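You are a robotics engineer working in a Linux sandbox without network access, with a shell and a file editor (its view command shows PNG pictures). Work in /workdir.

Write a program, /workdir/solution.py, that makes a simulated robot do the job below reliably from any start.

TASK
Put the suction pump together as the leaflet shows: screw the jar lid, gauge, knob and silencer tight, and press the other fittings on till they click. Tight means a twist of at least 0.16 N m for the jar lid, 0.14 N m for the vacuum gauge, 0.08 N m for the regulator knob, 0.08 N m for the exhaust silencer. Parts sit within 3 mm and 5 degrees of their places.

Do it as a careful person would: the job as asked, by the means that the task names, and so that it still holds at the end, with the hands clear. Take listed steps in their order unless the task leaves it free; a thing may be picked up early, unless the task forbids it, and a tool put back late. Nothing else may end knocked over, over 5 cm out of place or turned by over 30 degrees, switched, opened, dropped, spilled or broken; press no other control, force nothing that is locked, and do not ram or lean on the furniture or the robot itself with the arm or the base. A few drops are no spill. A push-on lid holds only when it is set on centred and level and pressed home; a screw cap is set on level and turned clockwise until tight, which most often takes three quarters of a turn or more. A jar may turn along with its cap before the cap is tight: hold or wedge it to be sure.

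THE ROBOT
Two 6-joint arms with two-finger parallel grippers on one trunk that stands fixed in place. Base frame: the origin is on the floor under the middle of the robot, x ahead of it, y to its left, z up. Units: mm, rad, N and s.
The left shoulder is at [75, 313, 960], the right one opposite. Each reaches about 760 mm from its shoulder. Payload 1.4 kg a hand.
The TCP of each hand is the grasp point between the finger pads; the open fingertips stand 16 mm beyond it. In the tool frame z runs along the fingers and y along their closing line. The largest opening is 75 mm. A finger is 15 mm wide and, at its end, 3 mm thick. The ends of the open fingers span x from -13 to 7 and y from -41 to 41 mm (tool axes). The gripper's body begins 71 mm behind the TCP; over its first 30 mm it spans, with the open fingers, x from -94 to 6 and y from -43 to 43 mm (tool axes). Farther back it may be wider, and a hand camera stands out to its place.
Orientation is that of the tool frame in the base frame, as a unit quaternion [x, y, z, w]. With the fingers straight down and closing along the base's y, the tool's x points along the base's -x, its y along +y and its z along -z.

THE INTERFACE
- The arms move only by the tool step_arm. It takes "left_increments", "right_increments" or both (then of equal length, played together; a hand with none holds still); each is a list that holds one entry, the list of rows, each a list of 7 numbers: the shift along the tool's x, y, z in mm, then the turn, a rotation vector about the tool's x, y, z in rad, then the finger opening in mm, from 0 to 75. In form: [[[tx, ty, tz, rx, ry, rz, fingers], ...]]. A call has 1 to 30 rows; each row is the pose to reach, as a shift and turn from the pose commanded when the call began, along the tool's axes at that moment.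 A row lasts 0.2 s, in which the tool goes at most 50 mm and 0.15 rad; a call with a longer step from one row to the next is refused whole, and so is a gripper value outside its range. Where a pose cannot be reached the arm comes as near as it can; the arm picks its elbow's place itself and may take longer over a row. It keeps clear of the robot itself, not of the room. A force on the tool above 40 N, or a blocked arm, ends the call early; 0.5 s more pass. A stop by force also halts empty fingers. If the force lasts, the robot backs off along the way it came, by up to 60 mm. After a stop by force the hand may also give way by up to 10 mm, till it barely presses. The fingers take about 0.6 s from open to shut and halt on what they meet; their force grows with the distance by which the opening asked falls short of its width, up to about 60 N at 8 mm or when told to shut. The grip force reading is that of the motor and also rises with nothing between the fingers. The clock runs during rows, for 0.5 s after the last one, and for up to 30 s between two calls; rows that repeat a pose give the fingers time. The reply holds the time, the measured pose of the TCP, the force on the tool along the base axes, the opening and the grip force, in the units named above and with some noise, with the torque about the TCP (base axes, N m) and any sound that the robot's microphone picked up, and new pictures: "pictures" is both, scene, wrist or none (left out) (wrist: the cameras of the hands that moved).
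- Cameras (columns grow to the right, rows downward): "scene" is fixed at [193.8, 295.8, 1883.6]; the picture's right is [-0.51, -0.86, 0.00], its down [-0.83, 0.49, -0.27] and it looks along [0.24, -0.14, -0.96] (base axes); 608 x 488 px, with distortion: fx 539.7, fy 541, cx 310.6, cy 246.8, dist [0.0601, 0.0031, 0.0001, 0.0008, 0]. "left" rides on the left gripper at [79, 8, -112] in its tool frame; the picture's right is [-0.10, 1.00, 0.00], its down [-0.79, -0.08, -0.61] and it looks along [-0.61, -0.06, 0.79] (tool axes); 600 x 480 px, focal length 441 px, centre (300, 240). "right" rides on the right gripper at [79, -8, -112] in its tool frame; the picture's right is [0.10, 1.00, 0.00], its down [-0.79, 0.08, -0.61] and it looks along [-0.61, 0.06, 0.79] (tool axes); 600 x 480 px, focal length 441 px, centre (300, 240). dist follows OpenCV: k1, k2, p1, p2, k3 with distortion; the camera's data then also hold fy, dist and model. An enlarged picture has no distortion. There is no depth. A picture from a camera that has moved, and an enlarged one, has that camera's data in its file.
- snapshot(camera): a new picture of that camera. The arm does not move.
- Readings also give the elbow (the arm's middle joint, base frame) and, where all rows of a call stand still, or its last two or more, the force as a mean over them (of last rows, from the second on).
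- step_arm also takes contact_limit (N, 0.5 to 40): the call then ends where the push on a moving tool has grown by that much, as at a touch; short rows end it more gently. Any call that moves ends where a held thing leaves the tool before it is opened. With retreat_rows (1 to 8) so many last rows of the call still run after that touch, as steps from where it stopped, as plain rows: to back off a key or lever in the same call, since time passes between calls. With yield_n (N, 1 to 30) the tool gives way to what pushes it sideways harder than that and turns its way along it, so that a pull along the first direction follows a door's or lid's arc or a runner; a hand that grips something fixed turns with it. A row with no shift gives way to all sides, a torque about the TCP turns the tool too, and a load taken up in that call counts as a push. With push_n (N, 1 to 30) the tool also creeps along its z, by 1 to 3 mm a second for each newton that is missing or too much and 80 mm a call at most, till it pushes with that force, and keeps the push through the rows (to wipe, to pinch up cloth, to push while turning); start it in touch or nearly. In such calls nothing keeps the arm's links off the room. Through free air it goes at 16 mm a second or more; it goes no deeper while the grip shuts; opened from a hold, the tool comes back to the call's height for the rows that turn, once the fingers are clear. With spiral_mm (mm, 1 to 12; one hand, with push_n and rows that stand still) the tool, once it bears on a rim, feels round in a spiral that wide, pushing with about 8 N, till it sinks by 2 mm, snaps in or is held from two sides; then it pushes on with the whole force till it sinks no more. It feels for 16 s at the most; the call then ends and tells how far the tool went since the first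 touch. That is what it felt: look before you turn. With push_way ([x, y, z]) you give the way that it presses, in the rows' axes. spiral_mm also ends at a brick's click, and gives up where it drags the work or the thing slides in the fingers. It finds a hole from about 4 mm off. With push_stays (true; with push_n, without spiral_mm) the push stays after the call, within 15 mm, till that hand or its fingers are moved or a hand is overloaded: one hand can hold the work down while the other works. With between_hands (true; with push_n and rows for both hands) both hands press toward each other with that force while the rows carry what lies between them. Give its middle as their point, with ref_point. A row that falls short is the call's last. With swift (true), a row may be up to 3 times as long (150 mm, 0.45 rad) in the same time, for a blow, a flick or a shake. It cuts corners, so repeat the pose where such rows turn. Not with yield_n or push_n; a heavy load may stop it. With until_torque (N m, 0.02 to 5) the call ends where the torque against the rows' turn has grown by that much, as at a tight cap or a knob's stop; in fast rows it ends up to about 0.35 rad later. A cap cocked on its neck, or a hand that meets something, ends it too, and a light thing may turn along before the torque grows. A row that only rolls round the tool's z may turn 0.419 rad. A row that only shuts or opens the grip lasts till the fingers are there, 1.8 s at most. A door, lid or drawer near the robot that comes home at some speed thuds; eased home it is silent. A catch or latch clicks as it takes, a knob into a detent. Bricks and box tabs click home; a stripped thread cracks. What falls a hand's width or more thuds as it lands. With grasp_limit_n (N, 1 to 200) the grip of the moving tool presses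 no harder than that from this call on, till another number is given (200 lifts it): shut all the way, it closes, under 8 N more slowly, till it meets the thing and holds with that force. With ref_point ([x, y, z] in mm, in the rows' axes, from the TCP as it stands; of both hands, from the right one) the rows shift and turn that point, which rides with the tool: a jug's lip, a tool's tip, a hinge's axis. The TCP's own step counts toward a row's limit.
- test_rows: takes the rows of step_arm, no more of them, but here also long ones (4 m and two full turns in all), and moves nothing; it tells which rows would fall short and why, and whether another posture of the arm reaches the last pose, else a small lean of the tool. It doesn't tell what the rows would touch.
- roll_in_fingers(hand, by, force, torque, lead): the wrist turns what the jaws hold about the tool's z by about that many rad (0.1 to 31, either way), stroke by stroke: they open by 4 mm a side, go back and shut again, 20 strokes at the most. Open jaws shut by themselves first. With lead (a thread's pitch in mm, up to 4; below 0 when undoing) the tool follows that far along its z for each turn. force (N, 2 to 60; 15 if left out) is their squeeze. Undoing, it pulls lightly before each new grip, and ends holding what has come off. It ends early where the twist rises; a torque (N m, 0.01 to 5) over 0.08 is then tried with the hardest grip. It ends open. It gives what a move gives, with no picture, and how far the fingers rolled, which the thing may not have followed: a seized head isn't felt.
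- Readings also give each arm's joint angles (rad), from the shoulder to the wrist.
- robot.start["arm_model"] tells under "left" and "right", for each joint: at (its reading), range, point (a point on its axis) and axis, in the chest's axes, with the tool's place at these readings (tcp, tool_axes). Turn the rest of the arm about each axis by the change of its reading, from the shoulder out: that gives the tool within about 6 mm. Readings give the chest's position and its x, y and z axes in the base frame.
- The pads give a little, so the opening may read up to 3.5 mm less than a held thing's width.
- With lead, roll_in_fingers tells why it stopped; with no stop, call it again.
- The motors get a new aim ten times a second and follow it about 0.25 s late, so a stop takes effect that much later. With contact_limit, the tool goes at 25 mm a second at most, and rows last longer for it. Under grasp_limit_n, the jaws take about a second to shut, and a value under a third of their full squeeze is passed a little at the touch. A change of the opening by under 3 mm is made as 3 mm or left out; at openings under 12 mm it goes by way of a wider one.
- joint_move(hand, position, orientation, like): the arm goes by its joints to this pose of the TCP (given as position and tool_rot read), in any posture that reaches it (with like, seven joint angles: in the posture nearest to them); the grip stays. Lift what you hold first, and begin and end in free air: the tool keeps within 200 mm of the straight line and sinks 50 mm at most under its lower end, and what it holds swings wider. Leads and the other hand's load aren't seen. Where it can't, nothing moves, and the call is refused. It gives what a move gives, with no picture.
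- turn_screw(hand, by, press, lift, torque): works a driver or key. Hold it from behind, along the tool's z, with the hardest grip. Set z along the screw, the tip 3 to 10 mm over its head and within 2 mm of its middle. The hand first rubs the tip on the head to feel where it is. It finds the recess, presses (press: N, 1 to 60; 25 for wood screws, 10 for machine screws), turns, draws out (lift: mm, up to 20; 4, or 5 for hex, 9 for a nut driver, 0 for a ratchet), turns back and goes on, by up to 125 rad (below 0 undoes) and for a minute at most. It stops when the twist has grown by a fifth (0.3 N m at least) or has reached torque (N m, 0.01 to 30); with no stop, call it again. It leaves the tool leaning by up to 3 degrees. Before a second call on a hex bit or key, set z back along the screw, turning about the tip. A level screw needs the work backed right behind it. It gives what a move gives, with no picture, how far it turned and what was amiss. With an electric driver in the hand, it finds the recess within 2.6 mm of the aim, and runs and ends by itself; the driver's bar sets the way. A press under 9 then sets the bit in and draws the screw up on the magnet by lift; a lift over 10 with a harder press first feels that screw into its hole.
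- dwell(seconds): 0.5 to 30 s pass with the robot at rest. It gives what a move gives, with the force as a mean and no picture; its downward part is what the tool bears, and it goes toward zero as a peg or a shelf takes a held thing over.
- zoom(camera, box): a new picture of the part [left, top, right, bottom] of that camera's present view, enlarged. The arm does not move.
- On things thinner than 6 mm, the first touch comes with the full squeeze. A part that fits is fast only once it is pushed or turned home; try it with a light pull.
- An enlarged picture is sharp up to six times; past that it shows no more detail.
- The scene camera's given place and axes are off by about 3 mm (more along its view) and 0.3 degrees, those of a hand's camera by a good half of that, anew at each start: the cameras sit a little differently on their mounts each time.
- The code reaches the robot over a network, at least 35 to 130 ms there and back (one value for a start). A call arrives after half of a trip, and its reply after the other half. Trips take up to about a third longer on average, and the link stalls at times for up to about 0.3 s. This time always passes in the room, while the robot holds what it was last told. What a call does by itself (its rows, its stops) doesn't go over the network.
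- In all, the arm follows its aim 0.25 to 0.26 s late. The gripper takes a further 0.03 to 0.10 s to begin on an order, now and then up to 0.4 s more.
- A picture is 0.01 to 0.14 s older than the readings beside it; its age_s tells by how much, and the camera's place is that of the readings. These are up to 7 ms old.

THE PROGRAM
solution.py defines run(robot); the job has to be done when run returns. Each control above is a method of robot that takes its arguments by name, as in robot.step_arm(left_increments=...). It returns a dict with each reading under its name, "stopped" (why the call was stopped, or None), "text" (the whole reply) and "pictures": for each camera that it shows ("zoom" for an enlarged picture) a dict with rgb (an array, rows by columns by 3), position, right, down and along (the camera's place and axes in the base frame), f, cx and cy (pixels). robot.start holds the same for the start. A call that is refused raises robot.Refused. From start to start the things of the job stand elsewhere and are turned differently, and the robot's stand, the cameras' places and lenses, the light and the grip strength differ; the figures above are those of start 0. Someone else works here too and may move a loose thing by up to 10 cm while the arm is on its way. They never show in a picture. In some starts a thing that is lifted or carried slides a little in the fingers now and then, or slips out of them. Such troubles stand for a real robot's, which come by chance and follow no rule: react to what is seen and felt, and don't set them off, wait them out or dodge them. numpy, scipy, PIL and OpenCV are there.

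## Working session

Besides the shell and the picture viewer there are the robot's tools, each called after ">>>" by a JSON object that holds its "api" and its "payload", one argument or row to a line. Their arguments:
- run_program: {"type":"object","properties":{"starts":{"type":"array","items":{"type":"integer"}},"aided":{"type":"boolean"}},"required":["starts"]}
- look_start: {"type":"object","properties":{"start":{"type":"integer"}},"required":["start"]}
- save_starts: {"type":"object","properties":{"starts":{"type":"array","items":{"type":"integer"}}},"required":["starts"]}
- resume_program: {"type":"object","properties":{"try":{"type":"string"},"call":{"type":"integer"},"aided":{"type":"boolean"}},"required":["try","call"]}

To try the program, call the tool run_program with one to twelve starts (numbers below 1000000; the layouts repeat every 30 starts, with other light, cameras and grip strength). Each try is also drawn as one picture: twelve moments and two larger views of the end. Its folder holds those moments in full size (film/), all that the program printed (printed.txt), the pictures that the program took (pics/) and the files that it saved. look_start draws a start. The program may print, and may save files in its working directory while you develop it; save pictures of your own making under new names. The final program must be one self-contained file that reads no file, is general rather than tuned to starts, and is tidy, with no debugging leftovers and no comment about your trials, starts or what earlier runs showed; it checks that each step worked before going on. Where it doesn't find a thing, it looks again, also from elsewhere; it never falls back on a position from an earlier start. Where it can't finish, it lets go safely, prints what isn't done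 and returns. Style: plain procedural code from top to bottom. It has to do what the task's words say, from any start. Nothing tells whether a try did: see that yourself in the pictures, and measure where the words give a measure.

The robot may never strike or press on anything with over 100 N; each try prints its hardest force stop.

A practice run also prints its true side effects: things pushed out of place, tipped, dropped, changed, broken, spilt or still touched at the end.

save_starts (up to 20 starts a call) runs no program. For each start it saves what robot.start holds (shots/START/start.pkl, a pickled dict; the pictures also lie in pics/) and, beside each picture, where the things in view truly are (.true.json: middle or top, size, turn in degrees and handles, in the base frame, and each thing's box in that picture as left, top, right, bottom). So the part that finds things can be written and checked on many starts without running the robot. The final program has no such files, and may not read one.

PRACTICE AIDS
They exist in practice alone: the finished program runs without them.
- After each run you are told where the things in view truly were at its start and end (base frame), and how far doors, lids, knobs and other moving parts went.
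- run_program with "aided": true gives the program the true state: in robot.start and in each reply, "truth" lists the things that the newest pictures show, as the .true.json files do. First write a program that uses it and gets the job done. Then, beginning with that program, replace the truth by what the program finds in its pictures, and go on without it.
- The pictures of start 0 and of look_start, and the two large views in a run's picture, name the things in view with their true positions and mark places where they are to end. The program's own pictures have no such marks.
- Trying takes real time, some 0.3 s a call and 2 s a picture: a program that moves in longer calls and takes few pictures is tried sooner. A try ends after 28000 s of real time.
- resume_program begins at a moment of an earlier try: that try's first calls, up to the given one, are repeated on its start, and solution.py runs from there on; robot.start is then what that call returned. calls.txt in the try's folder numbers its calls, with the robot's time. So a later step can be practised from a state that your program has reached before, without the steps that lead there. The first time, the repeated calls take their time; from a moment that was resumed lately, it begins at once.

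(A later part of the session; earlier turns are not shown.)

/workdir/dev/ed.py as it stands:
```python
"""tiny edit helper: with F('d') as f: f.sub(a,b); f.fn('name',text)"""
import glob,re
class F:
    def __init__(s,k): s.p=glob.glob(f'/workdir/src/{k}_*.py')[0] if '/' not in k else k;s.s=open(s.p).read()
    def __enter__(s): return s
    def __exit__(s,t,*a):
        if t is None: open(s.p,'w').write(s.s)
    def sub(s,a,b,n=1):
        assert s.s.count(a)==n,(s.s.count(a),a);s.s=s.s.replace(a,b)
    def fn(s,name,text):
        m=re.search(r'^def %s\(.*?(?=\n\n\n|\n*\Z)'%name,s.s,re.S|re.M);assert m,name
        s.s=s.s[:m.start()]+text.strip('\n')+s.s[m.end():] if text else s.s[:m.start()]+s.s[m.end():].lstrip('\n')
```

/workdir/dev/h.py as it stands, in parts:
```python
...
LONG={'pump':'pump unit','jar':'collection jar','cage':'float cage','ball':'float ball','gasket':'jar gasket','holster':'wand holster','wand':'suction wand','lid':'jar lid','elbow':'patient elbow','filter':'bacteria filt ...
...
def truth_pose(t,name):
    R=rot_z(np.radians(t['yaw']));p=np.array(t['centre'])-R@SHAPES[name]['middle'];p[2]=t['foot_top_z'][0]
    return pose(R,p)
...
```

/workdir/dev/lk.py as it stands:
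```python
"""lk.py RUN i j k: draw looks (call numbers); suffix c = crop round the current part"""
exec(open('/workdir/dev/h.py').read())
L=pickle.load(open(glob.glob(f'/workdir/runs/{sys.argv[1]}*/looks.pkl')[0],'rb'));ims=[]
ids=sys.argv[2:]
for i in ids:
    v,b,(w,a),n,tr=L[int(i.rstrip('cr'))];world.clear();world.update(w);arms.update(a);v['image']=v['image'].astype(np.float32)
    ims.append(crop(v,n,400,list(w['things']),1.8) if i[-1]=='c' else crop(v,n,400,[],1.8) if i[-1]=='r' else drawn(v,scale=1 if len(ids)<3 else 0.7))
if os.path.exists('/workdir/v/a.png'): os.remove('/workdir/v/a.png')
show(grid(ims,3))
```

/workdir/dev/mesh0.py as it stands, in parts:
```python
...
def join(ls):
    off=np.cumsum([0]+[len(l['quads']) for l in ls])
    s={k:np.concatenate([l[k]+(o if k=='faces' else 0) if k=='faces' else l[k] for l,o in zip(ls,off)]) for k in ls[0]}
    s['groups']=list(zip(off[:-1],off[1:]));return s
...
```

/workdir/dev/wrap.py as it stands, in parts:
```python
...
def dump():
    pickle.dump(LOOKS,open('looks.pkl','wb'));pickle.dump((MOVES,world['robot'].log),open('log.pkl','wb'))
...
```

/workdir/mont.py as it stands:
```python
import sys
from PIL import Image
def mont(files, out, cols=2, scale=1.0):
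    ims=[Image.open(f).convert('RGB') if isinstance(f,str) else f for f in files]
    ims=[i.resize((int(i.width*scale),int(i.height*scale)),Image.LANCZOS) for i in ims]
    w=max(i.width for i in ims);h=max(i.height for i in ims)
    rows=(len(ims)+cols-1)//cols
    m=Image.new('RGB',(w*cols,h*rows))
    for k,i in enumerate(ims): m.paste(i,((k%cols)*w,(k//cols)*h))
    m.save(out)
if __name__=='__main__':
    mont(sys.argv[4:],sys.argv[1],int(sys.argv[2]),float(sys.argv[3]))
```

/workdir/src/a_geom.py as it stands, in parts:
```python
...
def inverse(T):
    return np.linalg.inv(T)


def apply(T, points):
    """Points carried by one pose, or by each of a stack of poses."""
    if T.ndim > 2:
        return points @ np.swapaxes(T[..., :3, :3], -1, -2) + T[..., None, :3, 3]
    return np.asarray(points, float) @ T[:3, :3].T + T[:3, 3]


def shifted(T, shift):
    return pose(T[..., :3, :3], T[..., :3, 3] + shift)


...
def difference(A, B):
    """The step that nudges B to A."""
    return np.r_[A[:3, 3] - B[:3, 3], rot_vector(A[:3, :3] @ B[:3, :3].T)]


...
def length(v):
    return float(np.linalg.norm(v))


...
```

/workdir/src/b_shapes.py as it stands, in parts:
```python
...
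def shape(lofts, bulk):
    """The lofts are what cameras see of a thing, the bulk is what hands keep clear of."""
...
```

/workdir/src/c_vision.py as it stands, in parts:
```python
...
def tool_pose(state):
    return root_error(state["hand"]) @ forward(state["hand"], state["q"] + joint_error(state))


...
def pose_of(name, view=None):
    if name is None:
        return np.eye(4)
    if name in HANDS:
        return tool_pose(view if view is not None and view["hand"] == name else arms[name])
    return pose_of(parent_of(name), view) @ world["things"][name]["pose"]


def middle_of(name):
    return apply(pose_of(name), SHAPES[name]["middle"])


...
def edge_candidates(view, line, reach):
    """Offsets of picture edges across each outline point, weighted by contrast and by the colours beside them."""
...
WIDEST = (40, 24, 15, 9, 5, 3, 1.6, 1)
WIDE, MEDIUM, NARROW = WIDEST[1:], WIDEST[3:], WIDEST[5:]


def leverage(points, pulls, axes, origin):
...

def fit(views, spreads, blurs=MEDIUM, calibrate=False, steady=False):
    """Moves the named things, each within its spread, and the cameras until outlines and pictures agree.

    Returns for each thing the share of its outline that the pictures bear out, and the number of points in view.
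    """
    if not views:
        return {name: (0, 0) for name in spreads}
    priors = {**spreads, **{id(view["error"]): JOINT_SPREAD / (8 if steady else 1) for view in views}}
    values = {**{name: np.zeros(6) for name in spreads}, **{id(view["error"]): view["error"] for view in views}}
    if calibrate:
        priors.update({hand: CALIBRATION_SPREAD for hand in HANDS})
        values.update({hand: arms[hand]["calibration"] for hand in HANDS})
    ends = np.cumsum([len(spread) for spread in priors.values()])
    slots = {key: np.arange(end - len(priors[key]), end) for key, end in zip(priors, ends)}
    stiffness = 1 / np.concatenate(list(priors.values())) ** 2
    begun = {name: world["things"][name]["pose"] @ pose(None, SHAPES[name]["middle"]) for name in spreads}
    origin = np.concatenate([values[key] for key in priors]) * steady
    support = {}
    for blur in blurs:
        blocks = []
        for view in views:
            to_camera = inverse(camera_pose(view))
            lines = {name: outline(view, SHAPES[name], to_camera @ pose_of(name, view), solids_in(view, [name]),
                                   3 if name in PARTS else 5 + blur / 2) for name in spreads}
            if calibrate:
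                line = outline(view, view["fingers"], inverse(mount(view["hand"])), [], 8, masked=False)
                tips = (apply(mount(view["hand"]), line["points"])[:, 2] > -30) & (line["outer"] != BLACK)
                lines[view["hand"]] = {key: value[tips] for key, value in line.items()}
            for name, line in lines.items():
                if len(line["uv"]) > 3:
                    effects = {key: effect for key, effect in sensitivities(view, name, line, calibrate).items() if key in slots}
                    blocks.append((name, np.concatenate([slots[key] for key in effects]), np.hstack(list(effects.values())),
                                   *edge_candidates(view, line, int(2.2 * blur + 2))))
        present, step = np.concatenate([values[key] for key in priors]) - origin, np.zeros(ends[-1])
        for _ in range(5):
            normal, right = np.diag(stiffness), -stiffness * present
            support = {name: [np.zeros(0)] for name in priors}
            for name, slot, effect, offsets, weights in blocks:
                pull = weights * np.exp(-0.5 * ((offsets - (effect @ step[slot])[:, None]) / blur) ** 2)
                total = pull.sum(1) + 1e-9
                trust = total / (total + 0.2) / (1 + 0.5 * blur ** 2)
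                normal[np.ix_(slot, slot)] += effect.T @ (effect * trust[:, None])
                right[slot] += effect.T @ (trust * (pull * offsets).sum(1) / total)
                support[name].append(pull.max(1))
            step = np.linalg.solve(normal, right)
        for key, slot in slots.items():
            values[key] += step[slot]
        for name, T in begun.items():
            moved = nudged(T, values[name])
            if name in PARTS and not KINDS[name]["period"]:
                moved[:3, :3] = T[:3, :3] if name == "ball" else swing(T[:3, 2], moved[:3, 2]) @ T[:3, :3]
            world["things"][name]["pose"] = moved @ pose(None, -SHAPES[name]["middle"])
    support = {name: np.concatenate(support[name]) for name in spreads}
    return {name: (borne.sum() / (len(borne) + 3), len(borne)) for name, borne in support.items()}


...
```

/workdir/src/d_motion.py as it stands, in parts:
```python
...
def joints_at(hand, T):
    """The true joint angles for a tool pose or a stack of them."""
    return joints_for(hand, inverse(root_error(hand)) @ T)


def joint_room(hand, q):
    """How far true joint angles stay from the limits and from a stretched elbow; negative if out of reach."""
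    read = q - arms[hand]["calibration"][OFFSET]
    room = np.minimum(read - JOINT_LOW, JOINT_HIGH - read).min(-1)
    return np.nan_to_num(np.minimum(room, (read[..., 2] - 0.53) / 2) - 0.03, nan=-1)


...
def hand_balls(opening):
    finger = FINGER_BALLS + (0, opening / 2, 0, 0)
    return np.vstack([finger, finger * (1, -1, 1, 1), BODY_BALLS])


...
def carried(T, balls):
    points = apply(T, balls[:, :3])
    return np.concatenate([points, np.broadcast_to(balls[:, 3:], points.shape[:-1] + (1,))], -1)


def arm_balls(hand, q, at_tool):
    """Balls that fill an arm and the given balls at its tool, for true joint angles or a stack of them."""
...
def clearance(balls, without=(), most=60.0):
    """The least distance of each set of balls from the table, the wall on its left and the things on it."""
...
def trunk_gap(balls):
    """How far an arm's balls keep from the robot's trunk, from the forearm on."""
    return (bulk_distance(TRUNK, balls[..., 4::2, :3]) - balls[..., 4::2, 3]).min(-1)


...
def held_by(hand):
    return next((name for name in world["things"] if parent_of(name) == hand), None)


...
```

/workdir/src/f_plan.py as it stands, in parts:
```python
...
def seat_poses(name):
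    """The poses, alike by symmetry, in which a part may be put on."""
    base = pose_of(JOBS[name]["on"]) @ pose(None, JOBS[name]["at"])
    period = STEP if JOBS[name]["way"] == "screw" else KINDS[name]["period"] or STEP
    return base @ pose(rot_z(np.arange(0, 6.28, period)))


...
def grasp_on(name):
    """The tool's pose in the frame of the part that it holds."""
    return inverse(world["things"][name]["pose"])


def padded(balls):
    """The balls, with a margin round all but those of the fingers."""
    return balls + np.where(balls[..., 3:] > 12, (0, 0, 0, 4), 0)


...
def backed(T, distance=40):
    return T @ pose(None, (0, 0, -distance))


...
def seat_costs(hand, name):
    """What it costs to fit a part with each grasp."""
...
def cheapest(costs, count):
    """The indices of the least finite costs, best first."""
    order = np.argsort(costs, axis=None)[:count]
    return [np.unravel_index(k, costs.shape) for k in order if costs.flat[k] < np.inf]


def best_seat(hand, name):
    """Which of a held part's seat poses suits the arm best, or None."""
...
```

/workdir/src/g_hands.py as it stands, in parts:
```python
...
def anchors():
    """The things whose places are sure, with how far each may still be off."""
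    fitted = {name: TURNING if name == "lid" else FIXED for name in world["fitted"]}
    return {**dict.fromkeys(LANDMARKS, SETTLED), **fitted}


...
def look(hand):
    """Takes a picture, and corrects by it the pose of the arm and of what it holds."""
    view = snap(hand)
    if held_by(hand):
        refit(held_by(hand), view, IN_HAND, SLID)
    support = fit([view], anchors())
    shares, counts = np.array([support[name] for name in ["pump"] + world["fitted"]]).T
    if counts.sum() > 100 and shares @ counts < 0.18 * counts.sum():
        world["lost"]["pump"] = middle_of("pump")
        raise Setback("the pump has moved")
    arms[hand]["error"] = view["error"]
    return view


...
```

```bash
cd /workdir; cat > dev/lb.py <<'E'
exec(open('/workdir/dev/h.py').read())
import copy
for run in sys.argv[1:]:
    L=pickle.load(open(glob.glob(f'/workdir/runs/{run}*/looks.pkl')[0],'rb'));tot=0;bad=0;tt=0
    for i,(v,b,(w,a),n,tr) in L.items():
        v['image']=v['image'].astype(np.float32);res=[];h=v['hand']
        for e0,bl in ((0,MEDIUM),(0,NARROW),(1,NARROW),(0,WIDEST[4:]),(0,WIDE[1:])):
            w0,a0=copy.deepcopy(b);world.clear();world.update(w0);arms.update(a0)
            if held_by(h): world['things'][held_by(h)]=copy.deepcopy(w['things'][held_by(h)])
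            v['error']=arms[h]['error']*e0;t0=time.time()
            s=fit([v],anchors(),bl);tt+=time.time()-t0;sh,c=np.array(list(s.values())).T
            ref=min(LANDMARKS,key=lambda l:length(middle_of(l)-tool_pose(v)[:3,3]))
            res.append((sh@c/(c.sum()+1),c.sum(),inverse(pose_of(ref))@tool_pose(v),np.abs(v['error']).max()))
        k=int(np.argmax([r[0] for r in res]));d=[length(difference(r[2],res[k][2])[:3]) for r in res];tot+=1
        if max(d)>1.0:
            bad+=1;print(run,i,n,int(res[0][1]),' '.join('%.2f/%.1f/e%d'%(r[0],x,1e3*r[3]) for r,x in zip(res,d)),flush=True)
    print(run,tot,bad,tt/tot/5)
E
export OMP_NUM_THREADS=1 OPENBLAS_NUM_THREADS=1; (python dev/lb.py 030_start0 029_start7 > /tmp/a.txt &  python dev/lb.py 030_start3 029_start8 > /tmp/b.txt; wait); cat /tmp/a.txt /tmp/b.txt
```

```text
030_start0 90 jar 497 0.41/4.8/e4 0.48/0.0/e3 0.41/4.8/e4 0.47/0.2/e3 0.41/4.7/e5
030_start0 97 jar 515 0.46/0.1/e7 0.44/4.0/e4 0.39/4.0/e2 0.46/0.0/e7 0.46/0.0/e7
030_start0 108 jar 508 0.46/0.0/e5 0.45/1.4/e6 0.46/0.1/e5 0.46/0.0/e5 0.46/0.1/e5
030_start0 115 jar 505 0.46/3.6/e7 0.46/4.2/e7 0.53/0.0/e5 0.48/2.5/e6 0.47/2.9/e6
030_start0 126 jar 486 0.45/0.2/e6 0.46/5.4/e5 0.46/0.0/e6 0.45/0.1/e6 0.45/0.1/e6
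030_start0 134 jar 443 0.47/4.2/e7 0.40/4.7/e1 0.51/0.0/e5 0.47/4.2/e7 0.47/4.2/e7
030_start0 142 jar 264 0.34/1.4/e7 0.36/0.0/e6 0.36/0.0/e6 0.35/0.3/e6 0.36/3.0/e6
030_start0 144 jar 243 0.33/9.2/e2 0.42/0.1/e2 0.43/0.0/e2 0.35/6.8/e1 0.34/9.3/e2
030_start0 151 jar 237 0.31/8.4/e4 0.18/10.6/e7 0.17/10.3/e1 0.23/10.0/e12 0.36/0.0/e5
030_start0 158 jar 200 0.34/13.1/e7 0.20/10.5/e1 0.34/13.2/e7 0.20/7.4/e2 0.37/0.0/e5
030_start0 165 jar 212 0.32/3.2/e5 0.25/2.9/e2 0.34/0.0/e5 0.25/3.8/e3 0.31/5.7/e7
030_start0 172 jar 180 0.29/0.1/e4 0.21/2.1/e6 0.28/4.2/e6 0.23/1.2/e9 0.30/0.0/e4
030_start0 179 jar 158 0.42/0.0/e7 0.17/6.2/e2 0.42/0.3/e7 0.17/6.8/e1 0.41/0.0/e7
030_start0 187 jar 131 0.56/0.0/e3 0.22/6.3/e2 0.22/6.3/e2 0.57/0.0/e3 0.56/0.0/e3
030_start0 193 jar 169 0.54/0.0/e2 0.44/5.9/e3 0.44/5.9/e3 0.55/0.1/e2 0.55/0.0/e2
030_start0 205 jar 170 0.56/0.0/e1 0.33/3.3/e1 0.33/3.3/e1 0.56/0.0/e1 0.56/0.0/e2
030_start0 214 jar 287 0.49/0.0/e2 0.48/0.1/e2 0.48/0.0/e2 0.48/0.1/e2 0.39/7.8/e2
030_start0 226 jar 535 0.54/0.0/e5 0.28/2.1/e6 0.27/2.4/e6 0.54/0.0/e5 0.54/0.0/e5
030_start0 239 cage 477 0.40/2.4/e1 0.41/0.0/e1 0.40/2.2/e1 0.40/2.4/e1 0.40/2.2/e1
030_start0 250 cage 650 0.46/0.0/e5 0.39/3.0/e7 0.39/3.0/e8 0.39/3.0/e8 0.46/0.0/e5
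030_start0 252 ball 559 0.40/3.5/e7 0.44/0.0/e3 0.44/0.0/e3 0.38/3.2/e7 0.41/3.6/e6
030_start0 265 ball 1054 0.48/0.0/e3 0.31/4.1/e10 0.31/4.1/e10 0.39/1.9/e4 0.48/0.0/e3
030_start0 291 gasket 986 0.44/0.0/e7 0.36/1.0/e7 0.38/1.2/e8 0.44/0.1/e7 0.44/0.0/e7
030_start0 293 lid 349 0.31/5.8/e7 0.31/6.0/e8 0.31/6.0/e8 0.32/6.0/e8 0.34/0.0/e1
030_start0 299 lid 905 0.30/6.3/e6 0.23/7.8/e2 0.23/7.8/e2 0.26/9.2/e5 0.39/0.0/e14
030_start0 301 lid 880 0.32/1.3/e7 0.28/5.6/e4 0.36/0.0/e11 0.27/6.3/e8 0.32/0.6/e8
030_start0 355 silencer 465 0.59/0.1/e2 0.45/1.3/e1 0.45/1.3/e1 0.58/0.0/e2 0.59/0.0/e2
030_start0 394 knob 227 0.49/0.0/e3 0.33/8.0/e2 0.33/8.0/e2 0.34/9.9/e8 0.47/0.2/e3
030_start0 486 knob 375 0.55/0.0/e5 0.48/1.1/e4 0.55/0.0/e5 0.55/0.0/e5 0.54/0.0/e5
030_start0 493 gauge 322 0.57/0.0/e6 0.13/7.6/e8 0.13/7.6/e8 0.57/0.0/e6 0.57/0.0/e6
030_start0 495 gauge 424 0.49/0.0/e2 0.49/0.0/e1 0.22/3.4/e5 0.49/0.0/e2 0.49/0.0/e2
030_start0 562 filter 437 0.36/0.0/e5 0.27/5.1/e6 0.27/5.1/e6 0.33/8.2/e6 0.35/0.5/e4
030_start0 568 filter 965 0.53/0.0/e3 0.13/9.0/e2 0.13/9.0/e2 0.20/4.3/e4 0.53/0.0/e3
030_start0 599 holster 1111 0.41/0.1/e4 0.39/1.1/e9 0.42/0.0/e4 0.41/0.1/e4 0.41/0.2/e4
030_start0 602 pipe 392 0.47/1.0/e3 0.47/1.0/e2 0.47/1.0/e2 0.47/0.0/e3 0.47/0.2/e2
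030_start0 800 wand 245 0.34/0.0/e3 0.23/4.1/e5 0.23/4.1/e5 0.34/0.4/e3 0.34/0.2/e3
030_start0 832 handle 302 0.44/0.1/e5 0.26/5.9/e2 0.26/5.9/e2 0.45/0.0/e5 0.44/0.0/e5
030_start0 838 handle 678 0.59/0.5/e4 0.59/1.3/e5 0.59/1.3/e5 0.59/1.1/e5 0.59/0.0/e5
030_start0 96 38 0.3211764062444369
029_start7 138 cage 542 0.48/0.1/e4 0.47/1.1/e3 0.47/1.1/e3 0.48/0.0/e4 0.48/0.1/e5
029_start7 140 cage 695 0.47/0.0/e7 0.45/2.4/e3 0.44/1.1/e5 0.44/0.5/e6 0.47/0.0/e7
029_start7 152 cage 673 0.46/2.5/e10 0.46/2.5/e10 0.48/0.0/e5 0.46/2.5/e9 0.46/2.5/e9
029_start7 154 ball 242 0.31/4.9/e5 0.39/0.0/e3 0.39/0.0/e3 0.30/4.9/e5 0.32/4.9/e5
029_start7 171 gasket 316 0.10/9.9/e3 0.06/17.1/e2 0.06/17.1/e2 0.07/17.2/e2 0.33/0.0/e9
029_start7 181 gasket 338 0.29/4.3/e11 0.33/0.2/e4 0.33/0.2/e4 0.33/0.0/e3 0.31/3.2/e8
029_start7 186 gasket 902 0.43/0.1/e9 0.31/2.6/e10 0.31/2.6/e10 0.42/0.3/e10 0.43/0.0/e8
029_start7 188 gasket 930 0.39/0.1/e7 0.33/2.4/e8 0.40/0.0/e7 0.39/0.3/e8 0.39/0.1/e7
029_start7 194 lid 292 0.35/0.1/e2 0.26/5.4/e4 0.26/5.4/e4 0.35/0.0/e2 0.35/0.1/e3
029_start7 263 lid 348 0.36/0.1/e2 0.33/4.5/e9 0.33/4.5/e9 0.37/0.0/e2 0.36/0.1/e2
029_start7 22 10 0.1434964743527499
030_start3 82 pump 242 0.60/0.0/e2 0.60/0.3/e2 0.60/0.3/e2 0.58/0.4/e2 0.46/5.6/e2
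030_start3 102 jar 477 0.31/7.8/e3 0.33/0.0/e2 0.33/0.0/e2 0.28/5.0/e3 0.31/7.9/e3
030_start3 165 cage 161 0.48/0.0/e5 0.24/3.6/e2 0.24/3.6/e2 0.49/0.0/e6 0.48/0.0/e5
030_start3 177 cage 170 0.59/0.0/e6 0.40/3.1/e4 0.46/3.1/e14 0.49/1.2/e4 0.60/0.0/e6
030_start3 186 ball 816 0.46/0.0/e6 0.25/3.8/e4 0.25/3.8/e4 0.45/0.2/e6 0.46/0.0/e6
030_start3 197 gasket 348 0.36/0.0/e4 0.28/3.0/e5 0.28/3.0/e5 0.31/1.5/e6 0.36/0.3/e4
030_start3 212 lid 349 0.38/0.1/e2 0.20/7.3/e6 0.20/7.3/e6 0.34/4.9/e4 0.38/0.0/e2
030_start3 256 silencer 473 0.52/0.0/e5 0.43/16.0/e2 0.43/16.0/e2 0.52/0.3/e5 0.51/0.1/e5
030_start3 272 silencer 425 0.50/0.5/e4 0.36/13.2/e3 0.36/13.2/e3 0.50/0.0/e4 0.50/0.5/e4
030_start3 320 knob 348 0.25/4.4/e5 0.23/3.6/e2 0.23/3.6/e2 0.24/3.7/e6 0.31/0.0/e7
030_start3 399 gauge 317 0.50/0.0/e4 0.31/6.8/e4 0.31/6.8/e4 0.49/0.1/e4 0.49/0.2/e4
030_start3 448 elbow 168 0.50/0.3/e2 0.41/3.0/e4 0.41/3.0/e4 0.49/0.1/e2 0.51/0.0/e2
030_start3 474 filter 308 0.44/0.1/e4 0.22/5.4/e7 0.22/5.4/e7 0.25/10.4/e12 0.44/0.0/e4
030_start3 500 holster 62 0.23/0.0/e1 0.05/5.5/e1 0.05/5.5/e1 0.23/0.2/e2 0.22/0.2/e2
030_start3 508 holster 285 0.43/0.2/e3 0.44/0.0/e3 0.44/0.0/e3 0.43/0.2/e3 0.36/9.1/e2
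030_start3 531 holster 478 0.52/0.0/e5 0.47/3.1/e3 0.47/3.1/e3 0.51/3.0/e4 0.52/0.0/e5
030_start3 727 pipe 361 0.42/0.0/e3 0.43/3.0/e4 0.43/3.0/e4 0.43/0.0/e3 0.42/0.1/e3
030_start3 1019 pipe 428 0.45/5.0/e4 0.68/0.0/e3 0.68/0.0/e3 0.68/0.0/e3 0.46/4.8/e3
030_start3 90 18 0.3656338061226739
029_start8 92 jar 428 0.22/2.9/e2 0.21/4.2/e4 0.21/4.2/e4 0.27/0.0/e8 0.22/2.9/e2
029_start8 112 cage 270 0.34/0.0/e2 0.34/1.1/e0 0.34/1.1/e0 0.34/0.1/e2 0.34/0.1/e2
029_start8 132 ball 246 0.34/0.0/e4 0.26/2.7/e3 0.26/2.7/e3 0.32/0.1/e5 0.34/0.1/e4
029_start8 147 gasket 276 0.23/2.2/e2 0.29/0.0/e2 0.29/0.0/e2 0.28/0.0/e2 0.23/2.2/e2
029_start8 170 lid 667 0.33/2.0/e3 0.47/0.0/e2 0.48/0.0/e2 0.33/2.0/e4 0.33/2.0/e3
029_start8 204 silencer 211 0.39/0.2/e2 0.22/6.4/e1 0.22/6.4/e1 0.26/4.0/e2 0.39/0.0/e2
029_start8 214 silencer 264 0.29/0.7/e2 0.29/0.0/e2 0.29/0.0/e2 0.29/0.8/e2 0.29/1.1/e2
029_start8 270 knob 305 0.38/0.0/e4 0.19/7.1/e8 0.19/7.1/e8 0.39/0.0/e4 0.38/0.1/e4
029_start8 403 elbow 193 0.32/0.1/e1 0.26/5.0/e3 0.26/5.0/e3 0.33/0.0/e2 0.29/2.7/e4
029_start8 41 9 0.22483212889694587
```

```bash
cd /workdir; cp -r src /tmp/src_c6; cat > /tmp/e.py <<'E'
exec(open('/workdir/dev/ed.py').read())
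with F('c') as f:
    f.sub('''def fit(views, spreads, blurs=MEDIUM, calibrate=False, steady=False):''','''def edge_pulls(block, step, blur):
    """How strongly each picture edge draws the points of an outline, once the unknowns have changed by a step."""
    moved = block["effect"] @ step[block["slot"]]
    return block["weights"] * np.exp(-0.5 * ((block["offsets"] - moved[:, None]) / blur) ** 2)


def improved(blocks, stiffness, present, step, blurs):
    """The step of the unknowns that the edges draw toward, from a first guess."""
    for blur in blurs:
        normal, right = np.diag(stiffness), -stiffness * present
        for block in blocks:
            slot, effect, pulls = block["slot"], block["effect"], edge_pulls(block, step, blur)
            total = pulls.sum(1) + 1e-9
            trust = total / (total + 0.2) / (1 + 0.5 * blur ** 2)
            normal[np.ix_(slot, slot)] += effect.T @ (effect * trust[:, None])
            right[slot] += effect.T @ (trust * (pulls * block["offsets"]).sum(1) / total)
        step = np.linalg.solve(normal, right)
    return step


KK = [4, 1.3, 10, (4, 3, 3, 2, 1.6, 1, 1)]


def best_step(blocks, stiffness, present):
    """Improves the most promising of many random steps, so that a shadow's edge isn't taken for a thing's."""
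    steps = KK[1] * world["random"].normal(size=(1500, len(present))) / np.sqrt(stiffness) - present
    promise = 0
    for block in blocks:
        response = np.log(0.03 + cv2.GaussianBlur(block["weights"], (17, 1), 2.5))
        width = response.shape[1]
        moved = np.rint(block["effect"] @ steps[:, block["slot"]].T).astype(int) + width // 2
        promise += np.take_along_axis(response, np.clip(moved, 0, width - 1), 1).sum(0)
    promise -= KK[0] * (np.linalg.norm(steps * 0, axis=1))
    steps = [improved(blocks, stiffness, present, step, KK[3]) for step in steps[np.argsort(-promise)[:KK[2]]]]
    return max(steps, key=lambda step: sum(np.log(0.2 + edge_pulls(block, step, 1).max(1)).sum() for block in blocks)
               - KK[0] * stiffness @ (present + step) ** 2)


def fit(views, spreads, blurs=MEDIUM, calibrate=False, steady=False, scatter=False):''')
    f.sub('''                    blocks.append((name, np.concatenate([slots[key] for key in effects]), np.hstack(list(effects.values())),
                                   *edge_candidates(view, line, int(2.2 * blur + 2))))
        present, step = np.concatenate([values[key] for key in priors]) - origin, np.zeros(ends[-1])
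        for _ in range(5):
            normal, right = np.diag(stiffness), -stiffness * present
            support = {name: [np.zeros(0)] for name in priors}
            for name, slot, effect, offsets, weights in blocks:
                pull = weights * np.exp(-0.5 * ((offsets - (effect @ step[slot])[:, None]) / blur) ** 2)
                total = pull.sum(1) + 1e-9
                trust = total / (total + 0.2) / (1 + 0.5 * blur ** 2)
                normal[np.ix_(slot, slot)] += effect.T @ (effect * trust[:, None])
                right[slot] += effect.T @ (trust * (pull * offsets).sum(1) / total)
                support[name].append(pull.max(1))
            step = np.linalg.solve(normal, right)
''','''                    offsets, weights = edge_candidates(view, line, int(2.2 * blur + 2))
                    blocks.append({"name": name, "slot": np.concatenate([slots[key] for key in effects]),
                                   "effect": np.hstack(list(effects.values())), "offsets": offsets, "weights": weights})
        present = np.concatenate([values[key] for key in priors]) - origin
        if scatter and blocks and blur == blurs[0]:
            step = best_step(blocks, stiffness, present)
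        else:
            step = improved(blocks, stiffness, present, 0 * present, [blur] * 5)
''')
    f.sub('''    support = {}
    for blur in blurs:
        blocks = []''','''    for blur in blurs:
        blocks = []''')
    f.sub('''    support = {name: np.concatenate(support[name]) for name in spreads}
''','''    support = {name: np.concatenate([[]] + [edge_pulls(block, step, blur).max(1) for block in blocks if block["name"] == name])
               for name in spreads}
''')
E
python /tmp/e.py; cat > dev/lb.py <<'E'
exec(open('/workdir/dev/h.py').read())
import copy
VAR=eval(os.environ['VAR']);out=[]
for run in sys.argv[2:]:
    L=pickle.load(open(glob.glob(f'/workdir/runs/{run}*/looks.pkl')[0],'rb'))
    for i,(v,b,(w,a),n,tr) in L.items():
        if n=='pipe' and i%3: continue
        v['image']=v['image'].astype(np.float32);res=[];h=v['hand']
        for bl,kk in VAR:
            w0,a0=copy.deepcopy(b);world.clear();world.update(w0);arms.update(a0);world['random']=np.random.default_rng(len(res))
            if held_by(h): world['things'][held_by(h)]=copy.deepcopy(w['things'][held_by(h)])
            v['error']=np.zeros(6);t0=time.time()
            if kk: KK[:]=kk
            s=fit([v],anchors(),bl,scatter=bool(kk));tt=time.time()-t0;sh,c=np.array(list(s.values())).T
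            ref=min(LANDMARKS,key=lambda l:length(middle_of(l)-tool_pose(v)[:3,3]));d=np.full(3,np.nan)
            if held_by(h):
                G=truth_pose(tr[LONG[ref]],ref);G[2,3]=TABLE_Z;d=apply(G@inverse(pose_of(ref))@pose_of(n,v),SHAPES[n]['middle'])-tr[LONG[n]]['centre']
            res.append((sh@c/(c.sum()+1),c.sum(),inverse(pose_of(ref))@tool_pose(v),d,tt))
        out.append((run,i,n,res))
pickle.dump(out,open(sys.argv[1],'wb'))
E
cat > dev/lb2.py <<'E'
exec(open('/workdir/dev/h.py').read())
out=pickle.load(open('/tmp/a.pkl','rb'))+pickle.load(open('/tmp/b.pkl','rb'));D=[];E=[]
for run,i,n,res in out:
    k=int(np.argmax([r[0] for r in res]));d=[length(difference(r[2],res[k][2])[:3]) for r in res];D.append(d);E.append([length(r[3][:2]) for r in res])
    if max(d[int(sys.argv[1]):])>1.5: print(run[2:],i,n,int(res[0][1]),' '.join('%.2f/%.1f/%.1f'%(r[0],x,length(r[3][:2])) for r,x in zip(res,d)).replace('/nan',''))
D=np.array(D);E=np.array(E);print(len(D),(D>1.5).sum(0),'truth',np.nanmean(E,0),np.nanmedian(E,0),(E>2.5).sum(0),'t',np.mean([[r[4] for r in o[3]] for o in out],0))
E
cat > dev/lb.sh <<'E'
export OMP_NUM_THREADS=1 OPENBLAS_NUM_THREADS=1; (python dev/lb.py /tmp/a.pkl 030_start0 029_start7 &  python dev/lb.py /tmp/b.pkl 030_start3 029_start8; wait); python dev/lb2.py ${1:-0}
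E
VAR='[(MEDIUM,0),((15,2,1),[4,1.3,10,(4,3,3,2,1.6,1,1)]),((15,2,1),[2,1.3,10,(3,3,2,2,1.6,1,1)]),((15,2,1),[1,1.5,30,(3,3,2,2,1.6,1,1)])]' bash dev/lb.sh
```

```text
0_start0 82 jar 87 0.39/0.1 0.39/0.0 0.39/0.2 0.36/2.6
0_start0 90 jar 497 0.41/4.8/3.6 0.47/0.1/0.9 0.47/0.1/0.9 0.48/0.0/1.0
0_start0 97 jar 515 0.46/4.1/3.0 0.45/4.3/3.7 0.53/0.0/0.1 0.53/0.0/0.1
0_start0 108 jar 508 0.46/3.5/2.5 0.46/3.5/2.5 0.46/3.5/2.5 0.52/0.0/0.5
0_start0 115 jar 505 0.47/3.6/3.1 0.46/4.1/3.4 0.46/4.2/3.5 0.53/0.0/0.3
0_start0 126 jar 486 0.45/4.4/3.8 0.45/4.4/3.8 0.51/0.1/0.1 0.52/0.0/0.0
0_start0 142 jar 264 0.34/2.4/4.4 0.36/0.8/3.5 0.36/0.0/3.9 0.36/0.5/4.0
0_start0 144 jar 243 0.33/9.0/8.1 0.36/7.2/7.3 0.37/1.2/0.9 0.41/0.0/1.0
0_start0 151 jar 237 0.31/5.8/9.0 0.31/5.6/8.7 0.32/0.0/3.2 0.31/0.1/3.3
0_start0 158 jar 200 0.34/0.0/6.6 0.32/4.0/4.2 0.31/3.0/6.9 0.32/4.1/4.3
0_start0 179 jar 158 0.42/0.0/5.2 0.39/5.9/3.1 0.40/6.1/3.1 0.40/2.6/3.7
0_start0 239 cage 477 0.40/2.4/1.2 0.41/0.1/1.3 0.41/0.0/1.4 0.41/0.1/1.5
0_start0 252 ball 559 0.41/3.5 0.44/0.2 0.44/0.4 0.44/0.0
0_start0 293 lid 349 0.31/5.7 0.31/4.8 0.31/5.0 0.34/0.0
0_start0 299 lid 905 0.30/6.3/8.4 0.28/3.6/6.3 0.37/0.2/2.8 0.39/0.0/2.8
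0_start0 562 filter 437 0.37/0.6 0.37/7.7 0.37/7.2 0.41/0.0
0_start0 800 wand 245 0.34/0.3 0.35/0.0 0.35/0.3 0.33/2.0
9_start7 152 cage 673 0.46/2.5 0.48/0.0 0.48/0.0 0.48/0.0
9_start7 181 gasket 338 0.29/4.1 0.33/0.1 0.34/0.1 0.34/0.0
0_start3 102 jar 477 0.31/2.0 0.31/0.1 0.31/0.3 0.32/0.0
0_start3 165 cage 161 0.48/0.0/2.2 0.40/3.2/1.4 0.42/3.2/1.3 0.40/3.3/1.4
0_start3 177 cage 170 0.59/0.0 0.43/3.1 0.59/0.0 0.59/0.1
0_start3 256 silencer 473 0.52/0.0 0.52/2.6 0.52/2.7 0.52/2.6
0_start3 320 knob 348 0.26/4.8 0.31/0.3 0.31/0.0 0.31/0.1
0_start3 1035 handle 101 0.62/0.9/2.6 0.63/0.0/1.9 0.57/2.0/0.2 0.60/0.5/2.3
9_start8 82 jar 231 0.31/4.0 0.30/3.8 0.30/1.1 0.31/0.0
9_start8 147 gasket 276 0.23/3.5 0.29/1.3 0.28/1.3 0.31/0.0
9_start8 170 lid 667 0.33/2.0/2.5 0.48/0.0/0.6 0.48/0.0/0.6 0.48/0.0/0.6
9_start8 353 gauge 476 0.30/3.2 0.30/0.0 0.29/3.3 0.30/3.3
216 [20 15 10  7] truth [1.78 1.65 1.46 1.41] [1.24 1.21 1.09 1.08] [21 19 19 16] t [0.3  0.23 0.23 0.3 ]
```

```bash
cd /workdir; cat > /tmp/e.py <<'E'
exec(open('/workdir/dev/ed.py').read())
with F('c') as f:
    f.sub('''    promise -= KK[0] * (np.linalg.norm(steps * 0, axis=1))
''','')
    f.sub('''    return max(steps, key=lambda step: sum(''','''    steps += [improved(blocks, stiffness, present, 0 * present, np.repeat(WIDEST[k:], 3)) for k in (2, 3, 4, 5)]
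    return max(steps, key=lambda step: sum(''')
E
python /tmp/e.py; VAR='[((15,2,1),[1,1.5,30,(3,3,2,2,1.6,1,1)]),((15,2,1),[1,1.5,60,(3,2,1.6,1.6,1,1)]),((15,1.3,1),[1,1.5,60,(2,2,1.6,1.6,1,1)]),((15,1.3,1),[.5,1.8,100,(3,2,2,1.6,1.6,1,1)])]' bash dev/lb.sh
```

```text
0_start0 134 jar 437 0.47/4.2/4.0 0.47/4.3/4.0 0.51/0.0/0.3 0.51/0.1/0.5
0_start0 142 jar 264 0.35/5.7/4.7 0.35/5.7/4.7 0.36/4.7/4.0 0.46/0.0/0.6
0_start0 151 jar 234 0.32/5.5/8.9 0.33/0.0/3.5 0.32/0.5/3.9 0.32/0.3/3.8
0_start0 179 jar 154 0.40/0.1/3.1 0.40/0.0/3.2 0.36/4.5/6.1 0.37/4.4/1.4
0_start0 800 wand 247 0.34/0.4 0.35/0.0 0.33/1.8 0.34/1.6
9_start7 186 gasket 900 0.43/0.0/2.5 0.42/0.1/2.6 0.42/2.3/4.0 0.41/2.4/4.0
9_start7 188 gasket 932 0.39/1.6/2.8 0.39/1.2/3.1 0.40/0.0/3.8 0.40/0.0/3.8
0_start3 102 jar 477 0.31/7.2 0.35/1.9 0.35/0.2 0.35/0.0
0_start3 272 silencer 427 0.50/1.8 0.49/1.8 0.50/0.5 0.51/0.0
0_start3 500 holster 58 0.21/1.8 0.21/1.8 0.19/2.5 0.23/0.0
0_start3 1035 handle 103 0.60/0.0/2.4 0.59/0.3/2.6 0.56/2.7/0.3 0.56/2.5/0.1
9_start8 92 jar 433 0.23/2.6 0.24/2.5 0.22/2.6 0.27/0.0
9_start8 132 ball 244 0.34/3.6 0.33/3.6 0.35/3.7 0.40/0.0
216 [9 7 8 4] truth [1.46 1.42 1.42 1.34] [1.04 1.05 1.04 1.02] [16 17 16 14] t [0.21 0.26 0.26 0.37]
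```

```bash
cd /workdir; sed -i 's/size=(1500, len(present))/size=(4000, len(present))/' src/c_vision.py; VAR='[((15,1.3,1),[.5,1.8,100,(3,2,2,1.6,1.6,1,1)]),((15,1.6,1),[.5,2.5,100,(3,3,2,2,1.6,1.6,1,1)]),((15,1.6,1),[.25,2.0,300,(3,3,2,2,1.6,1.6,1,1)]),((15,15,1.3,1),[.5,1.8,50,(3,2,2,1.6,1.6,1,1)])]' bash dev/lb.sh; python - <<'E'
exec(open('/workdir/dev/h.py').read())
out=pickle.load(open('/tmp/a.pkl','rb'))+pickle.load(open('/tmp/b.pkl','rb'))
for run,i,n,res in out:
    r=max(res,key=lambda r:r[0])
    if length(r[3][:2])>2 or abs(r[3][2])>2.5: print(run,i,n,'%.2f'%r[0],r[1],r[3])
E
```

```text
0_start0 82 jar 85 0.39/0.1 0.41/0.0 0.41/0.0 0.39/2.8
0_start0 151 jar 227 0.31/1.4/4.2 0.32/0.0/3.0 0.32/1.0/3.9 0.32/7.8/10.4
0_start0 158 jar 217 0.32/14.8/4.4 0.32/14.9/4.3 0.32/15.0/4.3 0.39/0.0/19.0
0_start0 179 jar 167 0.38/0.0/0.8 0.36/0.1/0.8 0.35/0.9/0.7 0.33/3.1/2.5
0_start0 800 wand 241 0.34/1.8 0.34/1.0 0.34/0.7 0.34/0.0
0_start0 838 handle 674 0.59/0.3/2.3 0.59/0.1/2.5 0.59/0.0/2.5 0.59/2.1/1.9
9_start7 171 gasket 335 0.31/2.7 0.31/2.3 0.31/2.6 0.32/0.0
9_start7 186 gasket 908 0.42/2.5/4.0 0.42/1.6/2.6 0.41/2.4/4.0 0.44/0.0/1.9
9_start7 188 gasket 936 0.40/2.5/3.8 0.40/2.6/3.8 0.40/2.6/3.8 0.41/0.0/2.1
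0_start3 102 jar 494 0.35/1.2 0.34/0.4 0.35/0.0 0.32/6.9
0_start3 165 cage 165 0.41/3.1/1.3 0.40/3.2/1.4 0.50/0.0/2.2 0.46/3.2/1.3
0_start3 1035 handle 104 0.56/2.6/0.1 0.57/2.9/0.4 0.59/1.8/0.7 0.61/0.0/2.4
9_start8 82 jar 238 0.30/0.2 0.31/0.0 0.30/0.2 0.30/2.4
9_start8 92 jar 428 0.27/7.2 0.28/0.0 0.28/0.2 0.27/0.6
9_start8 132 ball 235 0.33/4.6 0.33/4.4 0.40/0.0 0.35/3.7
216 [9 7 5 8] truth [1.34 1.32 1.36 1.54] [0.99 0.99 1.   1.04] [14 14 15 11] t [0.38 0.4  0.91 0.45]
030_start0 151 jar 0.32 229.0 [-1.73 -2.46  1.44]
030_start0 158 jar 0.39 206.0 [-17.42  -7.63   0.31]
030_start0 165 jar 0.33 211.0 [-3.64 -5.74  0.64]
030_start0 172 jar 0.30 182.0 [-4.63 -5.18  0.84]
030_start0 187 jar 0.56 130.0 [-0.49 -1.36  2.74]
030_start0 237 cage 0.44 422.0 [ 2.19 -0.57 -0.64]
030_start0 281 gasket 0.49 1064.0 [ 2.57 -0.23 -2.12]
030_start0 299 lid 0.40 818.0 [ 2.96 -0.64  0.78]
030_start0 301 lid 0.37 882.0 [ 3.79 -0.14  0.26]
030_start0 589 holster 0.42 915.0 [ 2.62 -1.58 -1.01]
030_start0 591 holster 0.40 997.0 [ 2.5  -2.78 -0.06]
030_start0 838 handle 0.59 676.0 [-2.18  1.22  2.15]
029_start7 188 gasket 0.41 916.0 [ 0.52 -2.01 -0.95]
030_start3 110 jar 0.59 495.0 [-0.24 -0.24 -2.69]
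030_start3 152 cage 0.00 0.0 [-0.67 -0.6   2.72]
030_start3 163 cage 0.00 0.0 [0.07 1.85 3.21]
030_start3 165 cage 0.50 163.0 [-0.69  2.13  1.96]
030_start3 508 holster 0.44 281.0 [ 2.05 -2.93 -0.31]
030_start3 520 holster 0.59 502.0 [ 2.72 -2.08 -0.64]
030_start3 936 pipe 0.53 514.0 [-2.18  0.09  0.5 ]
030_start3 1035 handle 0.61 98.0 [-0.22  2.42  0.42]
029_start8 138 ball 0.46 1102.0 [-1.08  1.01  2.92]
029_start8 140 ball 0.46 1064.0 [-1.43  2.04  2.01]
```

```bash
cd /workdir; cat > /tmp/e.py <<'E'
exec(open('/workdir/dev/ed.py').read())
with F('c') as f:
    f.sub('''KK = [4, 1.3, 10, (4, 3, 3, 2, 1.6, 1, 1)]


''','')
    f.fn('best_step','''
def best_step(blocks, stiffness, present):
    """Improves the most promising of many random steps, so that a shadow's edge isn't taken for a thing's."""
    steps = 2 * world["random"].normal(size=(3000, len(present))) / np.sqrt(stiffness) - present
    promise = 0
    for block in blocks:
        response = np.log(0.03 + cv2.GaussianBlur(block["weights"], (17, 1), 2.5))
        width = response.shape[1]
        moved = np.rint(block["effect"] @ steps[:, block["slot"]].T).astype(int) + width // 2
        promise += np.take_along_axis(response, np.clip(moved, 0, width - 1), 1).sum(0)
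    steps = [improved(blocks, stiffness, present, step, (3, 3, 2, 2, 1.6, 1.6, 1, 1)) for step in steps[np.argsort(-promise)[:120]]]
    steps += [improved(blocks, stiffness, present, 0 * present, np.repeat(WIDEST[k:], 4)) for k in (2, 3, 4, 5)]
    merits = [sum(np.log(0.2 + edge_pulls(block, step, 1).max(1)).sum() for block in blocks) for step in steps]
    return steps[np.argmax(merits - 0.4 * (present + steps) ** 2 @ stiffness)]
''')
    f.sub("calibrate=False, steady=False, scatter=False):","calibrate=False, steady=False):")
    f.sub("if scatter and blocks and blur == blurs[0]:","if blocks and blur == SCATTERED[0]:")
    f.sub("WIDE, MEDIUM, NARROW = WIDEST[1:], WIDEST[3:], WIDEST[5:]\n","WIDE, MEDIUM, NARROW = WIDEST[1:], WIDEST[3:], WIDEST[5:]\nSCATTERED = (16, 1.6, 1)\n")
with F('g') as f:
    f.sub("    support = fit([view], anchors())\n","    support = fit([view], anchors(), SCATTERED)\n")
E
python /tmp/e.py; python dev/lk.py 030_start0 301 591; python - <<'E'
import pickle
L=pickle.load(open('/workdir/runs/030_start0/looks.pkl','rb'))
for n in ('pump unit','collection jar','jar lid','float cage'): print(L[301][4][n])
E
```

```text
{'name': 'pump unit', 'centre': [487.0, 197.0, 799.0], 'size': [270.0, 150.0, 119.0], 'yaw': 84.0, 'tilt': 0, 'foot_top_z': [740.0, 859.0]}
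{'name': 'collection jar', 'centre': [477.0, 110.0, 810.0], 'size': [56.0, 56.0, 100.0], 'yaw': -96.0, 'tilt': 0, 'foot_top_z': [760.0, 860.0]}
{'name': 'jar lid', 'centre': [470.0, 110.0, 893.0], 'size': [58.0, 58.0, 40.0], 'yaw': -144.0, 'tilt': 1, 'foot_top_z': [872.0, 913.0]}
{'name': 'float cage', 'centre': [478.0, 110.0, 848.0], 'size': [48.0, 48.0, 48.0], 'yaw': 75.0, 'tilt': 0, 'foot_top_z': [824.0, 872.0]}
```

View /workdir/v/a.png

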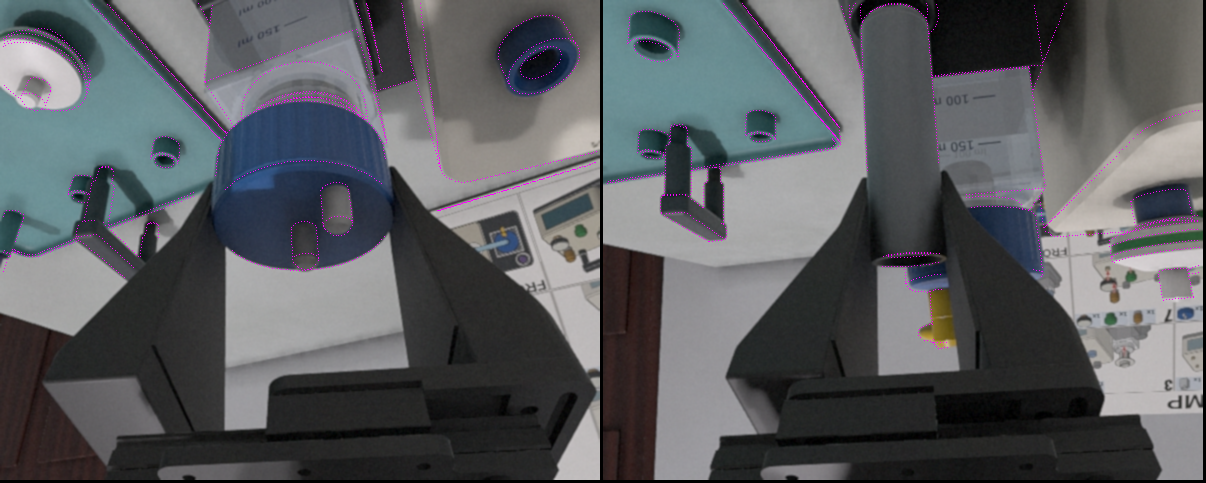

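```bash
cd /workdir; cat > /tmp/t.py <<'E'
exec(open('/workdir/dev/h.py').read())
for n in (518,529):
    (w,a),_,tr=pickle.load(open(f'/workdir/runs/030_start3/cp_{n}.pkl','rb'));world.update(w);arms.update(a);name='holster';h='left'
    for hh in HANDS:
        c=seat_costs(hh,name);print(hh,[(int(i[0]),round(np.degrees(LEANS[i[1]])),round(c[i],1)) for i in cheapest(c,200) if i[2]==0])
    T=shifted(seat_poses(name),UP)@grasp_on(name);width=arms[h]['opening']-2
    q=joints_at(h,T);room=np.minimum(joint_room(h,q),joint_room(h,joints_at(h,backed(T))));ok=room>-0.1
    T=T[ok];q=q[ok];balls=hand_balls(width+10);at,behind=arm_balls(h,q,balls),carried(backed(T),balls)
    grown=np.concatenate([carried(T,hand_balls(width)[balls[:,2]>5]),padded(at)],-2)
    print(grasp_on(name)[:3,3],np.degrees(np.arccos(-grasp_on(name)[2,2])));print(room[ok],joint_room(h,joints_at(h,shifted(T,49*UP))),clearance(grown,[name],5),clearance(at+(0,0,9,0),[name],14),sep='\n')
E
python /tmp/t.py; python dev/lk.py 030_start3 533 545 2>&1 | tail -1; python dev/lk.py 030_start3 531 545; cp v/a.png v/b.png; python dev/lk.py 030_start0 822; python mont.py v/a.png 2 0.7 v/b.png v/a.png
```

```text
left [(1, 30, np.float64(3.2))]
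right [(1, 75, np.float64(3.7))]
[-1.48 -5.53 87.24] 30.046643326534106
[0.04 0.19 0.26 0.3  0.31 0.3  0.26 0.18 0.01]
[-0.16  0.1   0.19  0.23  0.25  0.23  0.18  0.09 -1.  ]
[-15.58  -7.05  -0.85  -0.63  -1.67  -9.18 -14.86 -10.83  -7.98]
[-10.79  -5.53   4.26   6.85   1.04  -7.79 -10.79 -11.49  -6.36]
left [(1, 30, np.float64(3.2))]
right [(1, 75, np.float64(3.7))]
[-1.61 -5.99 88.33] 29.72856050914555
[0.03 0.19 0.26 0.3  0.31 0.29 0.25 0.17 0.  ]
[-1.    0.09  0.18  0.23  0.24  0.23  0.18  0.08 -1.  ]
[-15.46  -6.99   0.44   0.64  -1.31  -9.11 -14.67  -9.95  -9.07]
[-10.48  -5.57   4.35   7.1    1.75  -7.83 -10.34 -10.35  -5.26]
KeyError: 545Traceback (most recent call last):
  File "/workdir/dev/lk.py", line 6, in <module>
    v,b,(w,a),n,tr=L[int(i.rstrip('cr'))];world.clear();world.update(w);arms.update(a);v['image']=v['image'].astype(np.float32)
                   ~^^^^^^^^^^^^^^^^^^^^^
KeyError: 545
```

View /workdir/v/a.png

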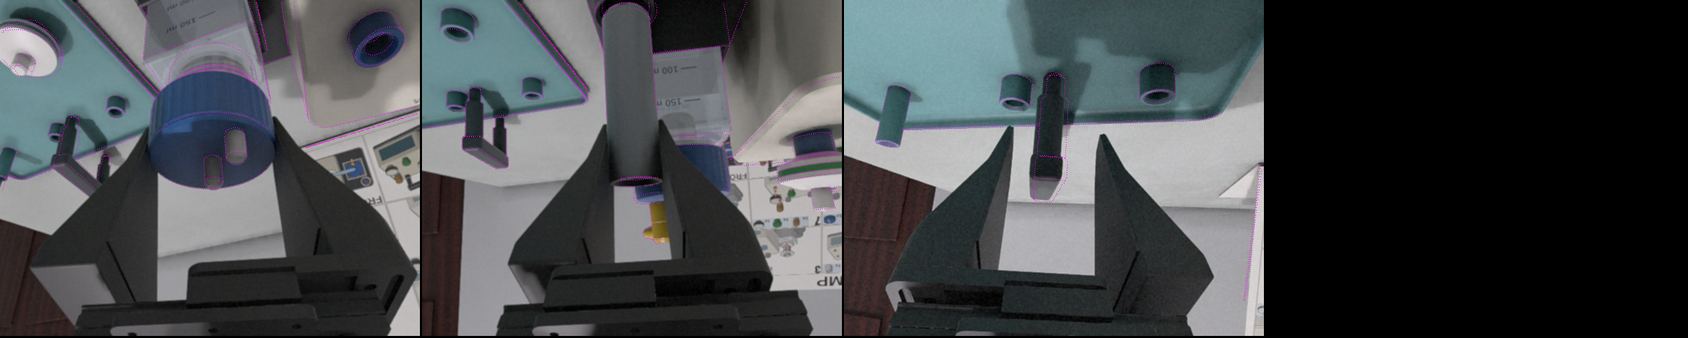

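```bash
cd /workdir; sed -n '/#498 ==/,/#545/p' runs/030_start3/o.txt | cut -c1-120 | head -32; cat >> /tmp/t.py <<'E'
    print(clearance(behind,[name],14),trunk_gap(behind),world['change'],best_seat(h,name))
E
python /tmp/t.py | grep -A1 None
```

```text
1055 #498 == holster None
1055 #498 grasp left 0 40 3 set down
1064 #500 look l pump 0.00/0 d[ 0 -4  0] tilt 0/0 e1
1070 #504 trim [-1.5  1.  -3.7] -> [0.6 0.4 0.2] 0.7deg 3
1072 #505 took 22.5 0.60/228 d[2 0 0] tilt 0/0
1073 #506 == holster left
1088 #508 look l pump 0.39/97 held 0.72/193 d[ 2 -3  0] tilt 2/1 e3
1095 #512 == holster None
1095 #512 grasp left 1 30 5 None
1098 #514 look l pump 0.69/174 d[ 1 -1 -1] tilt 0/0 e5
1102 #516 trim [ 0.1 -2.   1.3] -> [-0.5 -1.   0.9] 0.1deg 1
1104 #517 took 22.7 0.74/204 d[ 1 -1 -1] tilt 0/0
1105 #518 == holster left
1111 #520 look l pump 0.70/158 held 0.55/213 d[ 3 -2 -1] tilt 1/1 e3
1118 #524 == holster None
1118 #524 grasp left 1 30 5 None
1120 #526 look l pump 0.72/163 d[0 2 0] tilt 0/0 e3
1123 #527 trim [ 1.  -0.4 -0.1] -> [ 1.  -0.4 -0.1] 0.3deg 0
1125 #528 took 22.7 0.75/194 d[-1  2 -1] tilt 0/0
1127 #529 == holster left
1131 #531 look l pump 0.47/61 held 0.33/118 d[0 1 0] tilt 0/1 e5
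1133 #533 look l pump 0.68/84 held 0.05/127 d[1 0 1] tilt 0/0 e6
1137 #536 trim [-1.3  1.7 -2.5] -> [-0.3  0.4 -0.6] 0.7deg 3
1141 #538 lead_in True [ 1.1 -0.9  2.5] F [-2.  0.  4.]
1142 #539 bear 7 [-0.2 -0.7  2.1] 0.3deg F [ 2. -0.  7.]
1144 #540 bear 12 [-1.6 -0.7  1.3] 0.2deg F [ 2. -1. 12.]
1145 #541 bear 0 [ 0.7 -1.3  2.6] 0.4deg F [-0.  0.  4.]
1148 #543 == holster pump
1148 #544 look l pump 0.39/86 d[0 1 0] tilt 0/0 e7
   seat holster 0.0 [0. 0. 0.] 0.0
holster: it isn't on its seat
1151 #545 == holster MISSING
[-5.64 -8.98  0.11  1.9  -2.14 -7.18 -5.05 -5.46 -2.41] [363.42 325.7  293.84 269.99 255.72 251.94 258.9  276.16 302.59] None None
left [(1, 30, np.float64(3.2))]
--
[-5.88 -8.72  0.16  2.75 -2.1  -7.05 -4.55 -5.62 -2.51] [363.39 325.74 293.98 270.22 256.04 252.34 259.36 276.65 303.1 ] None 3
```

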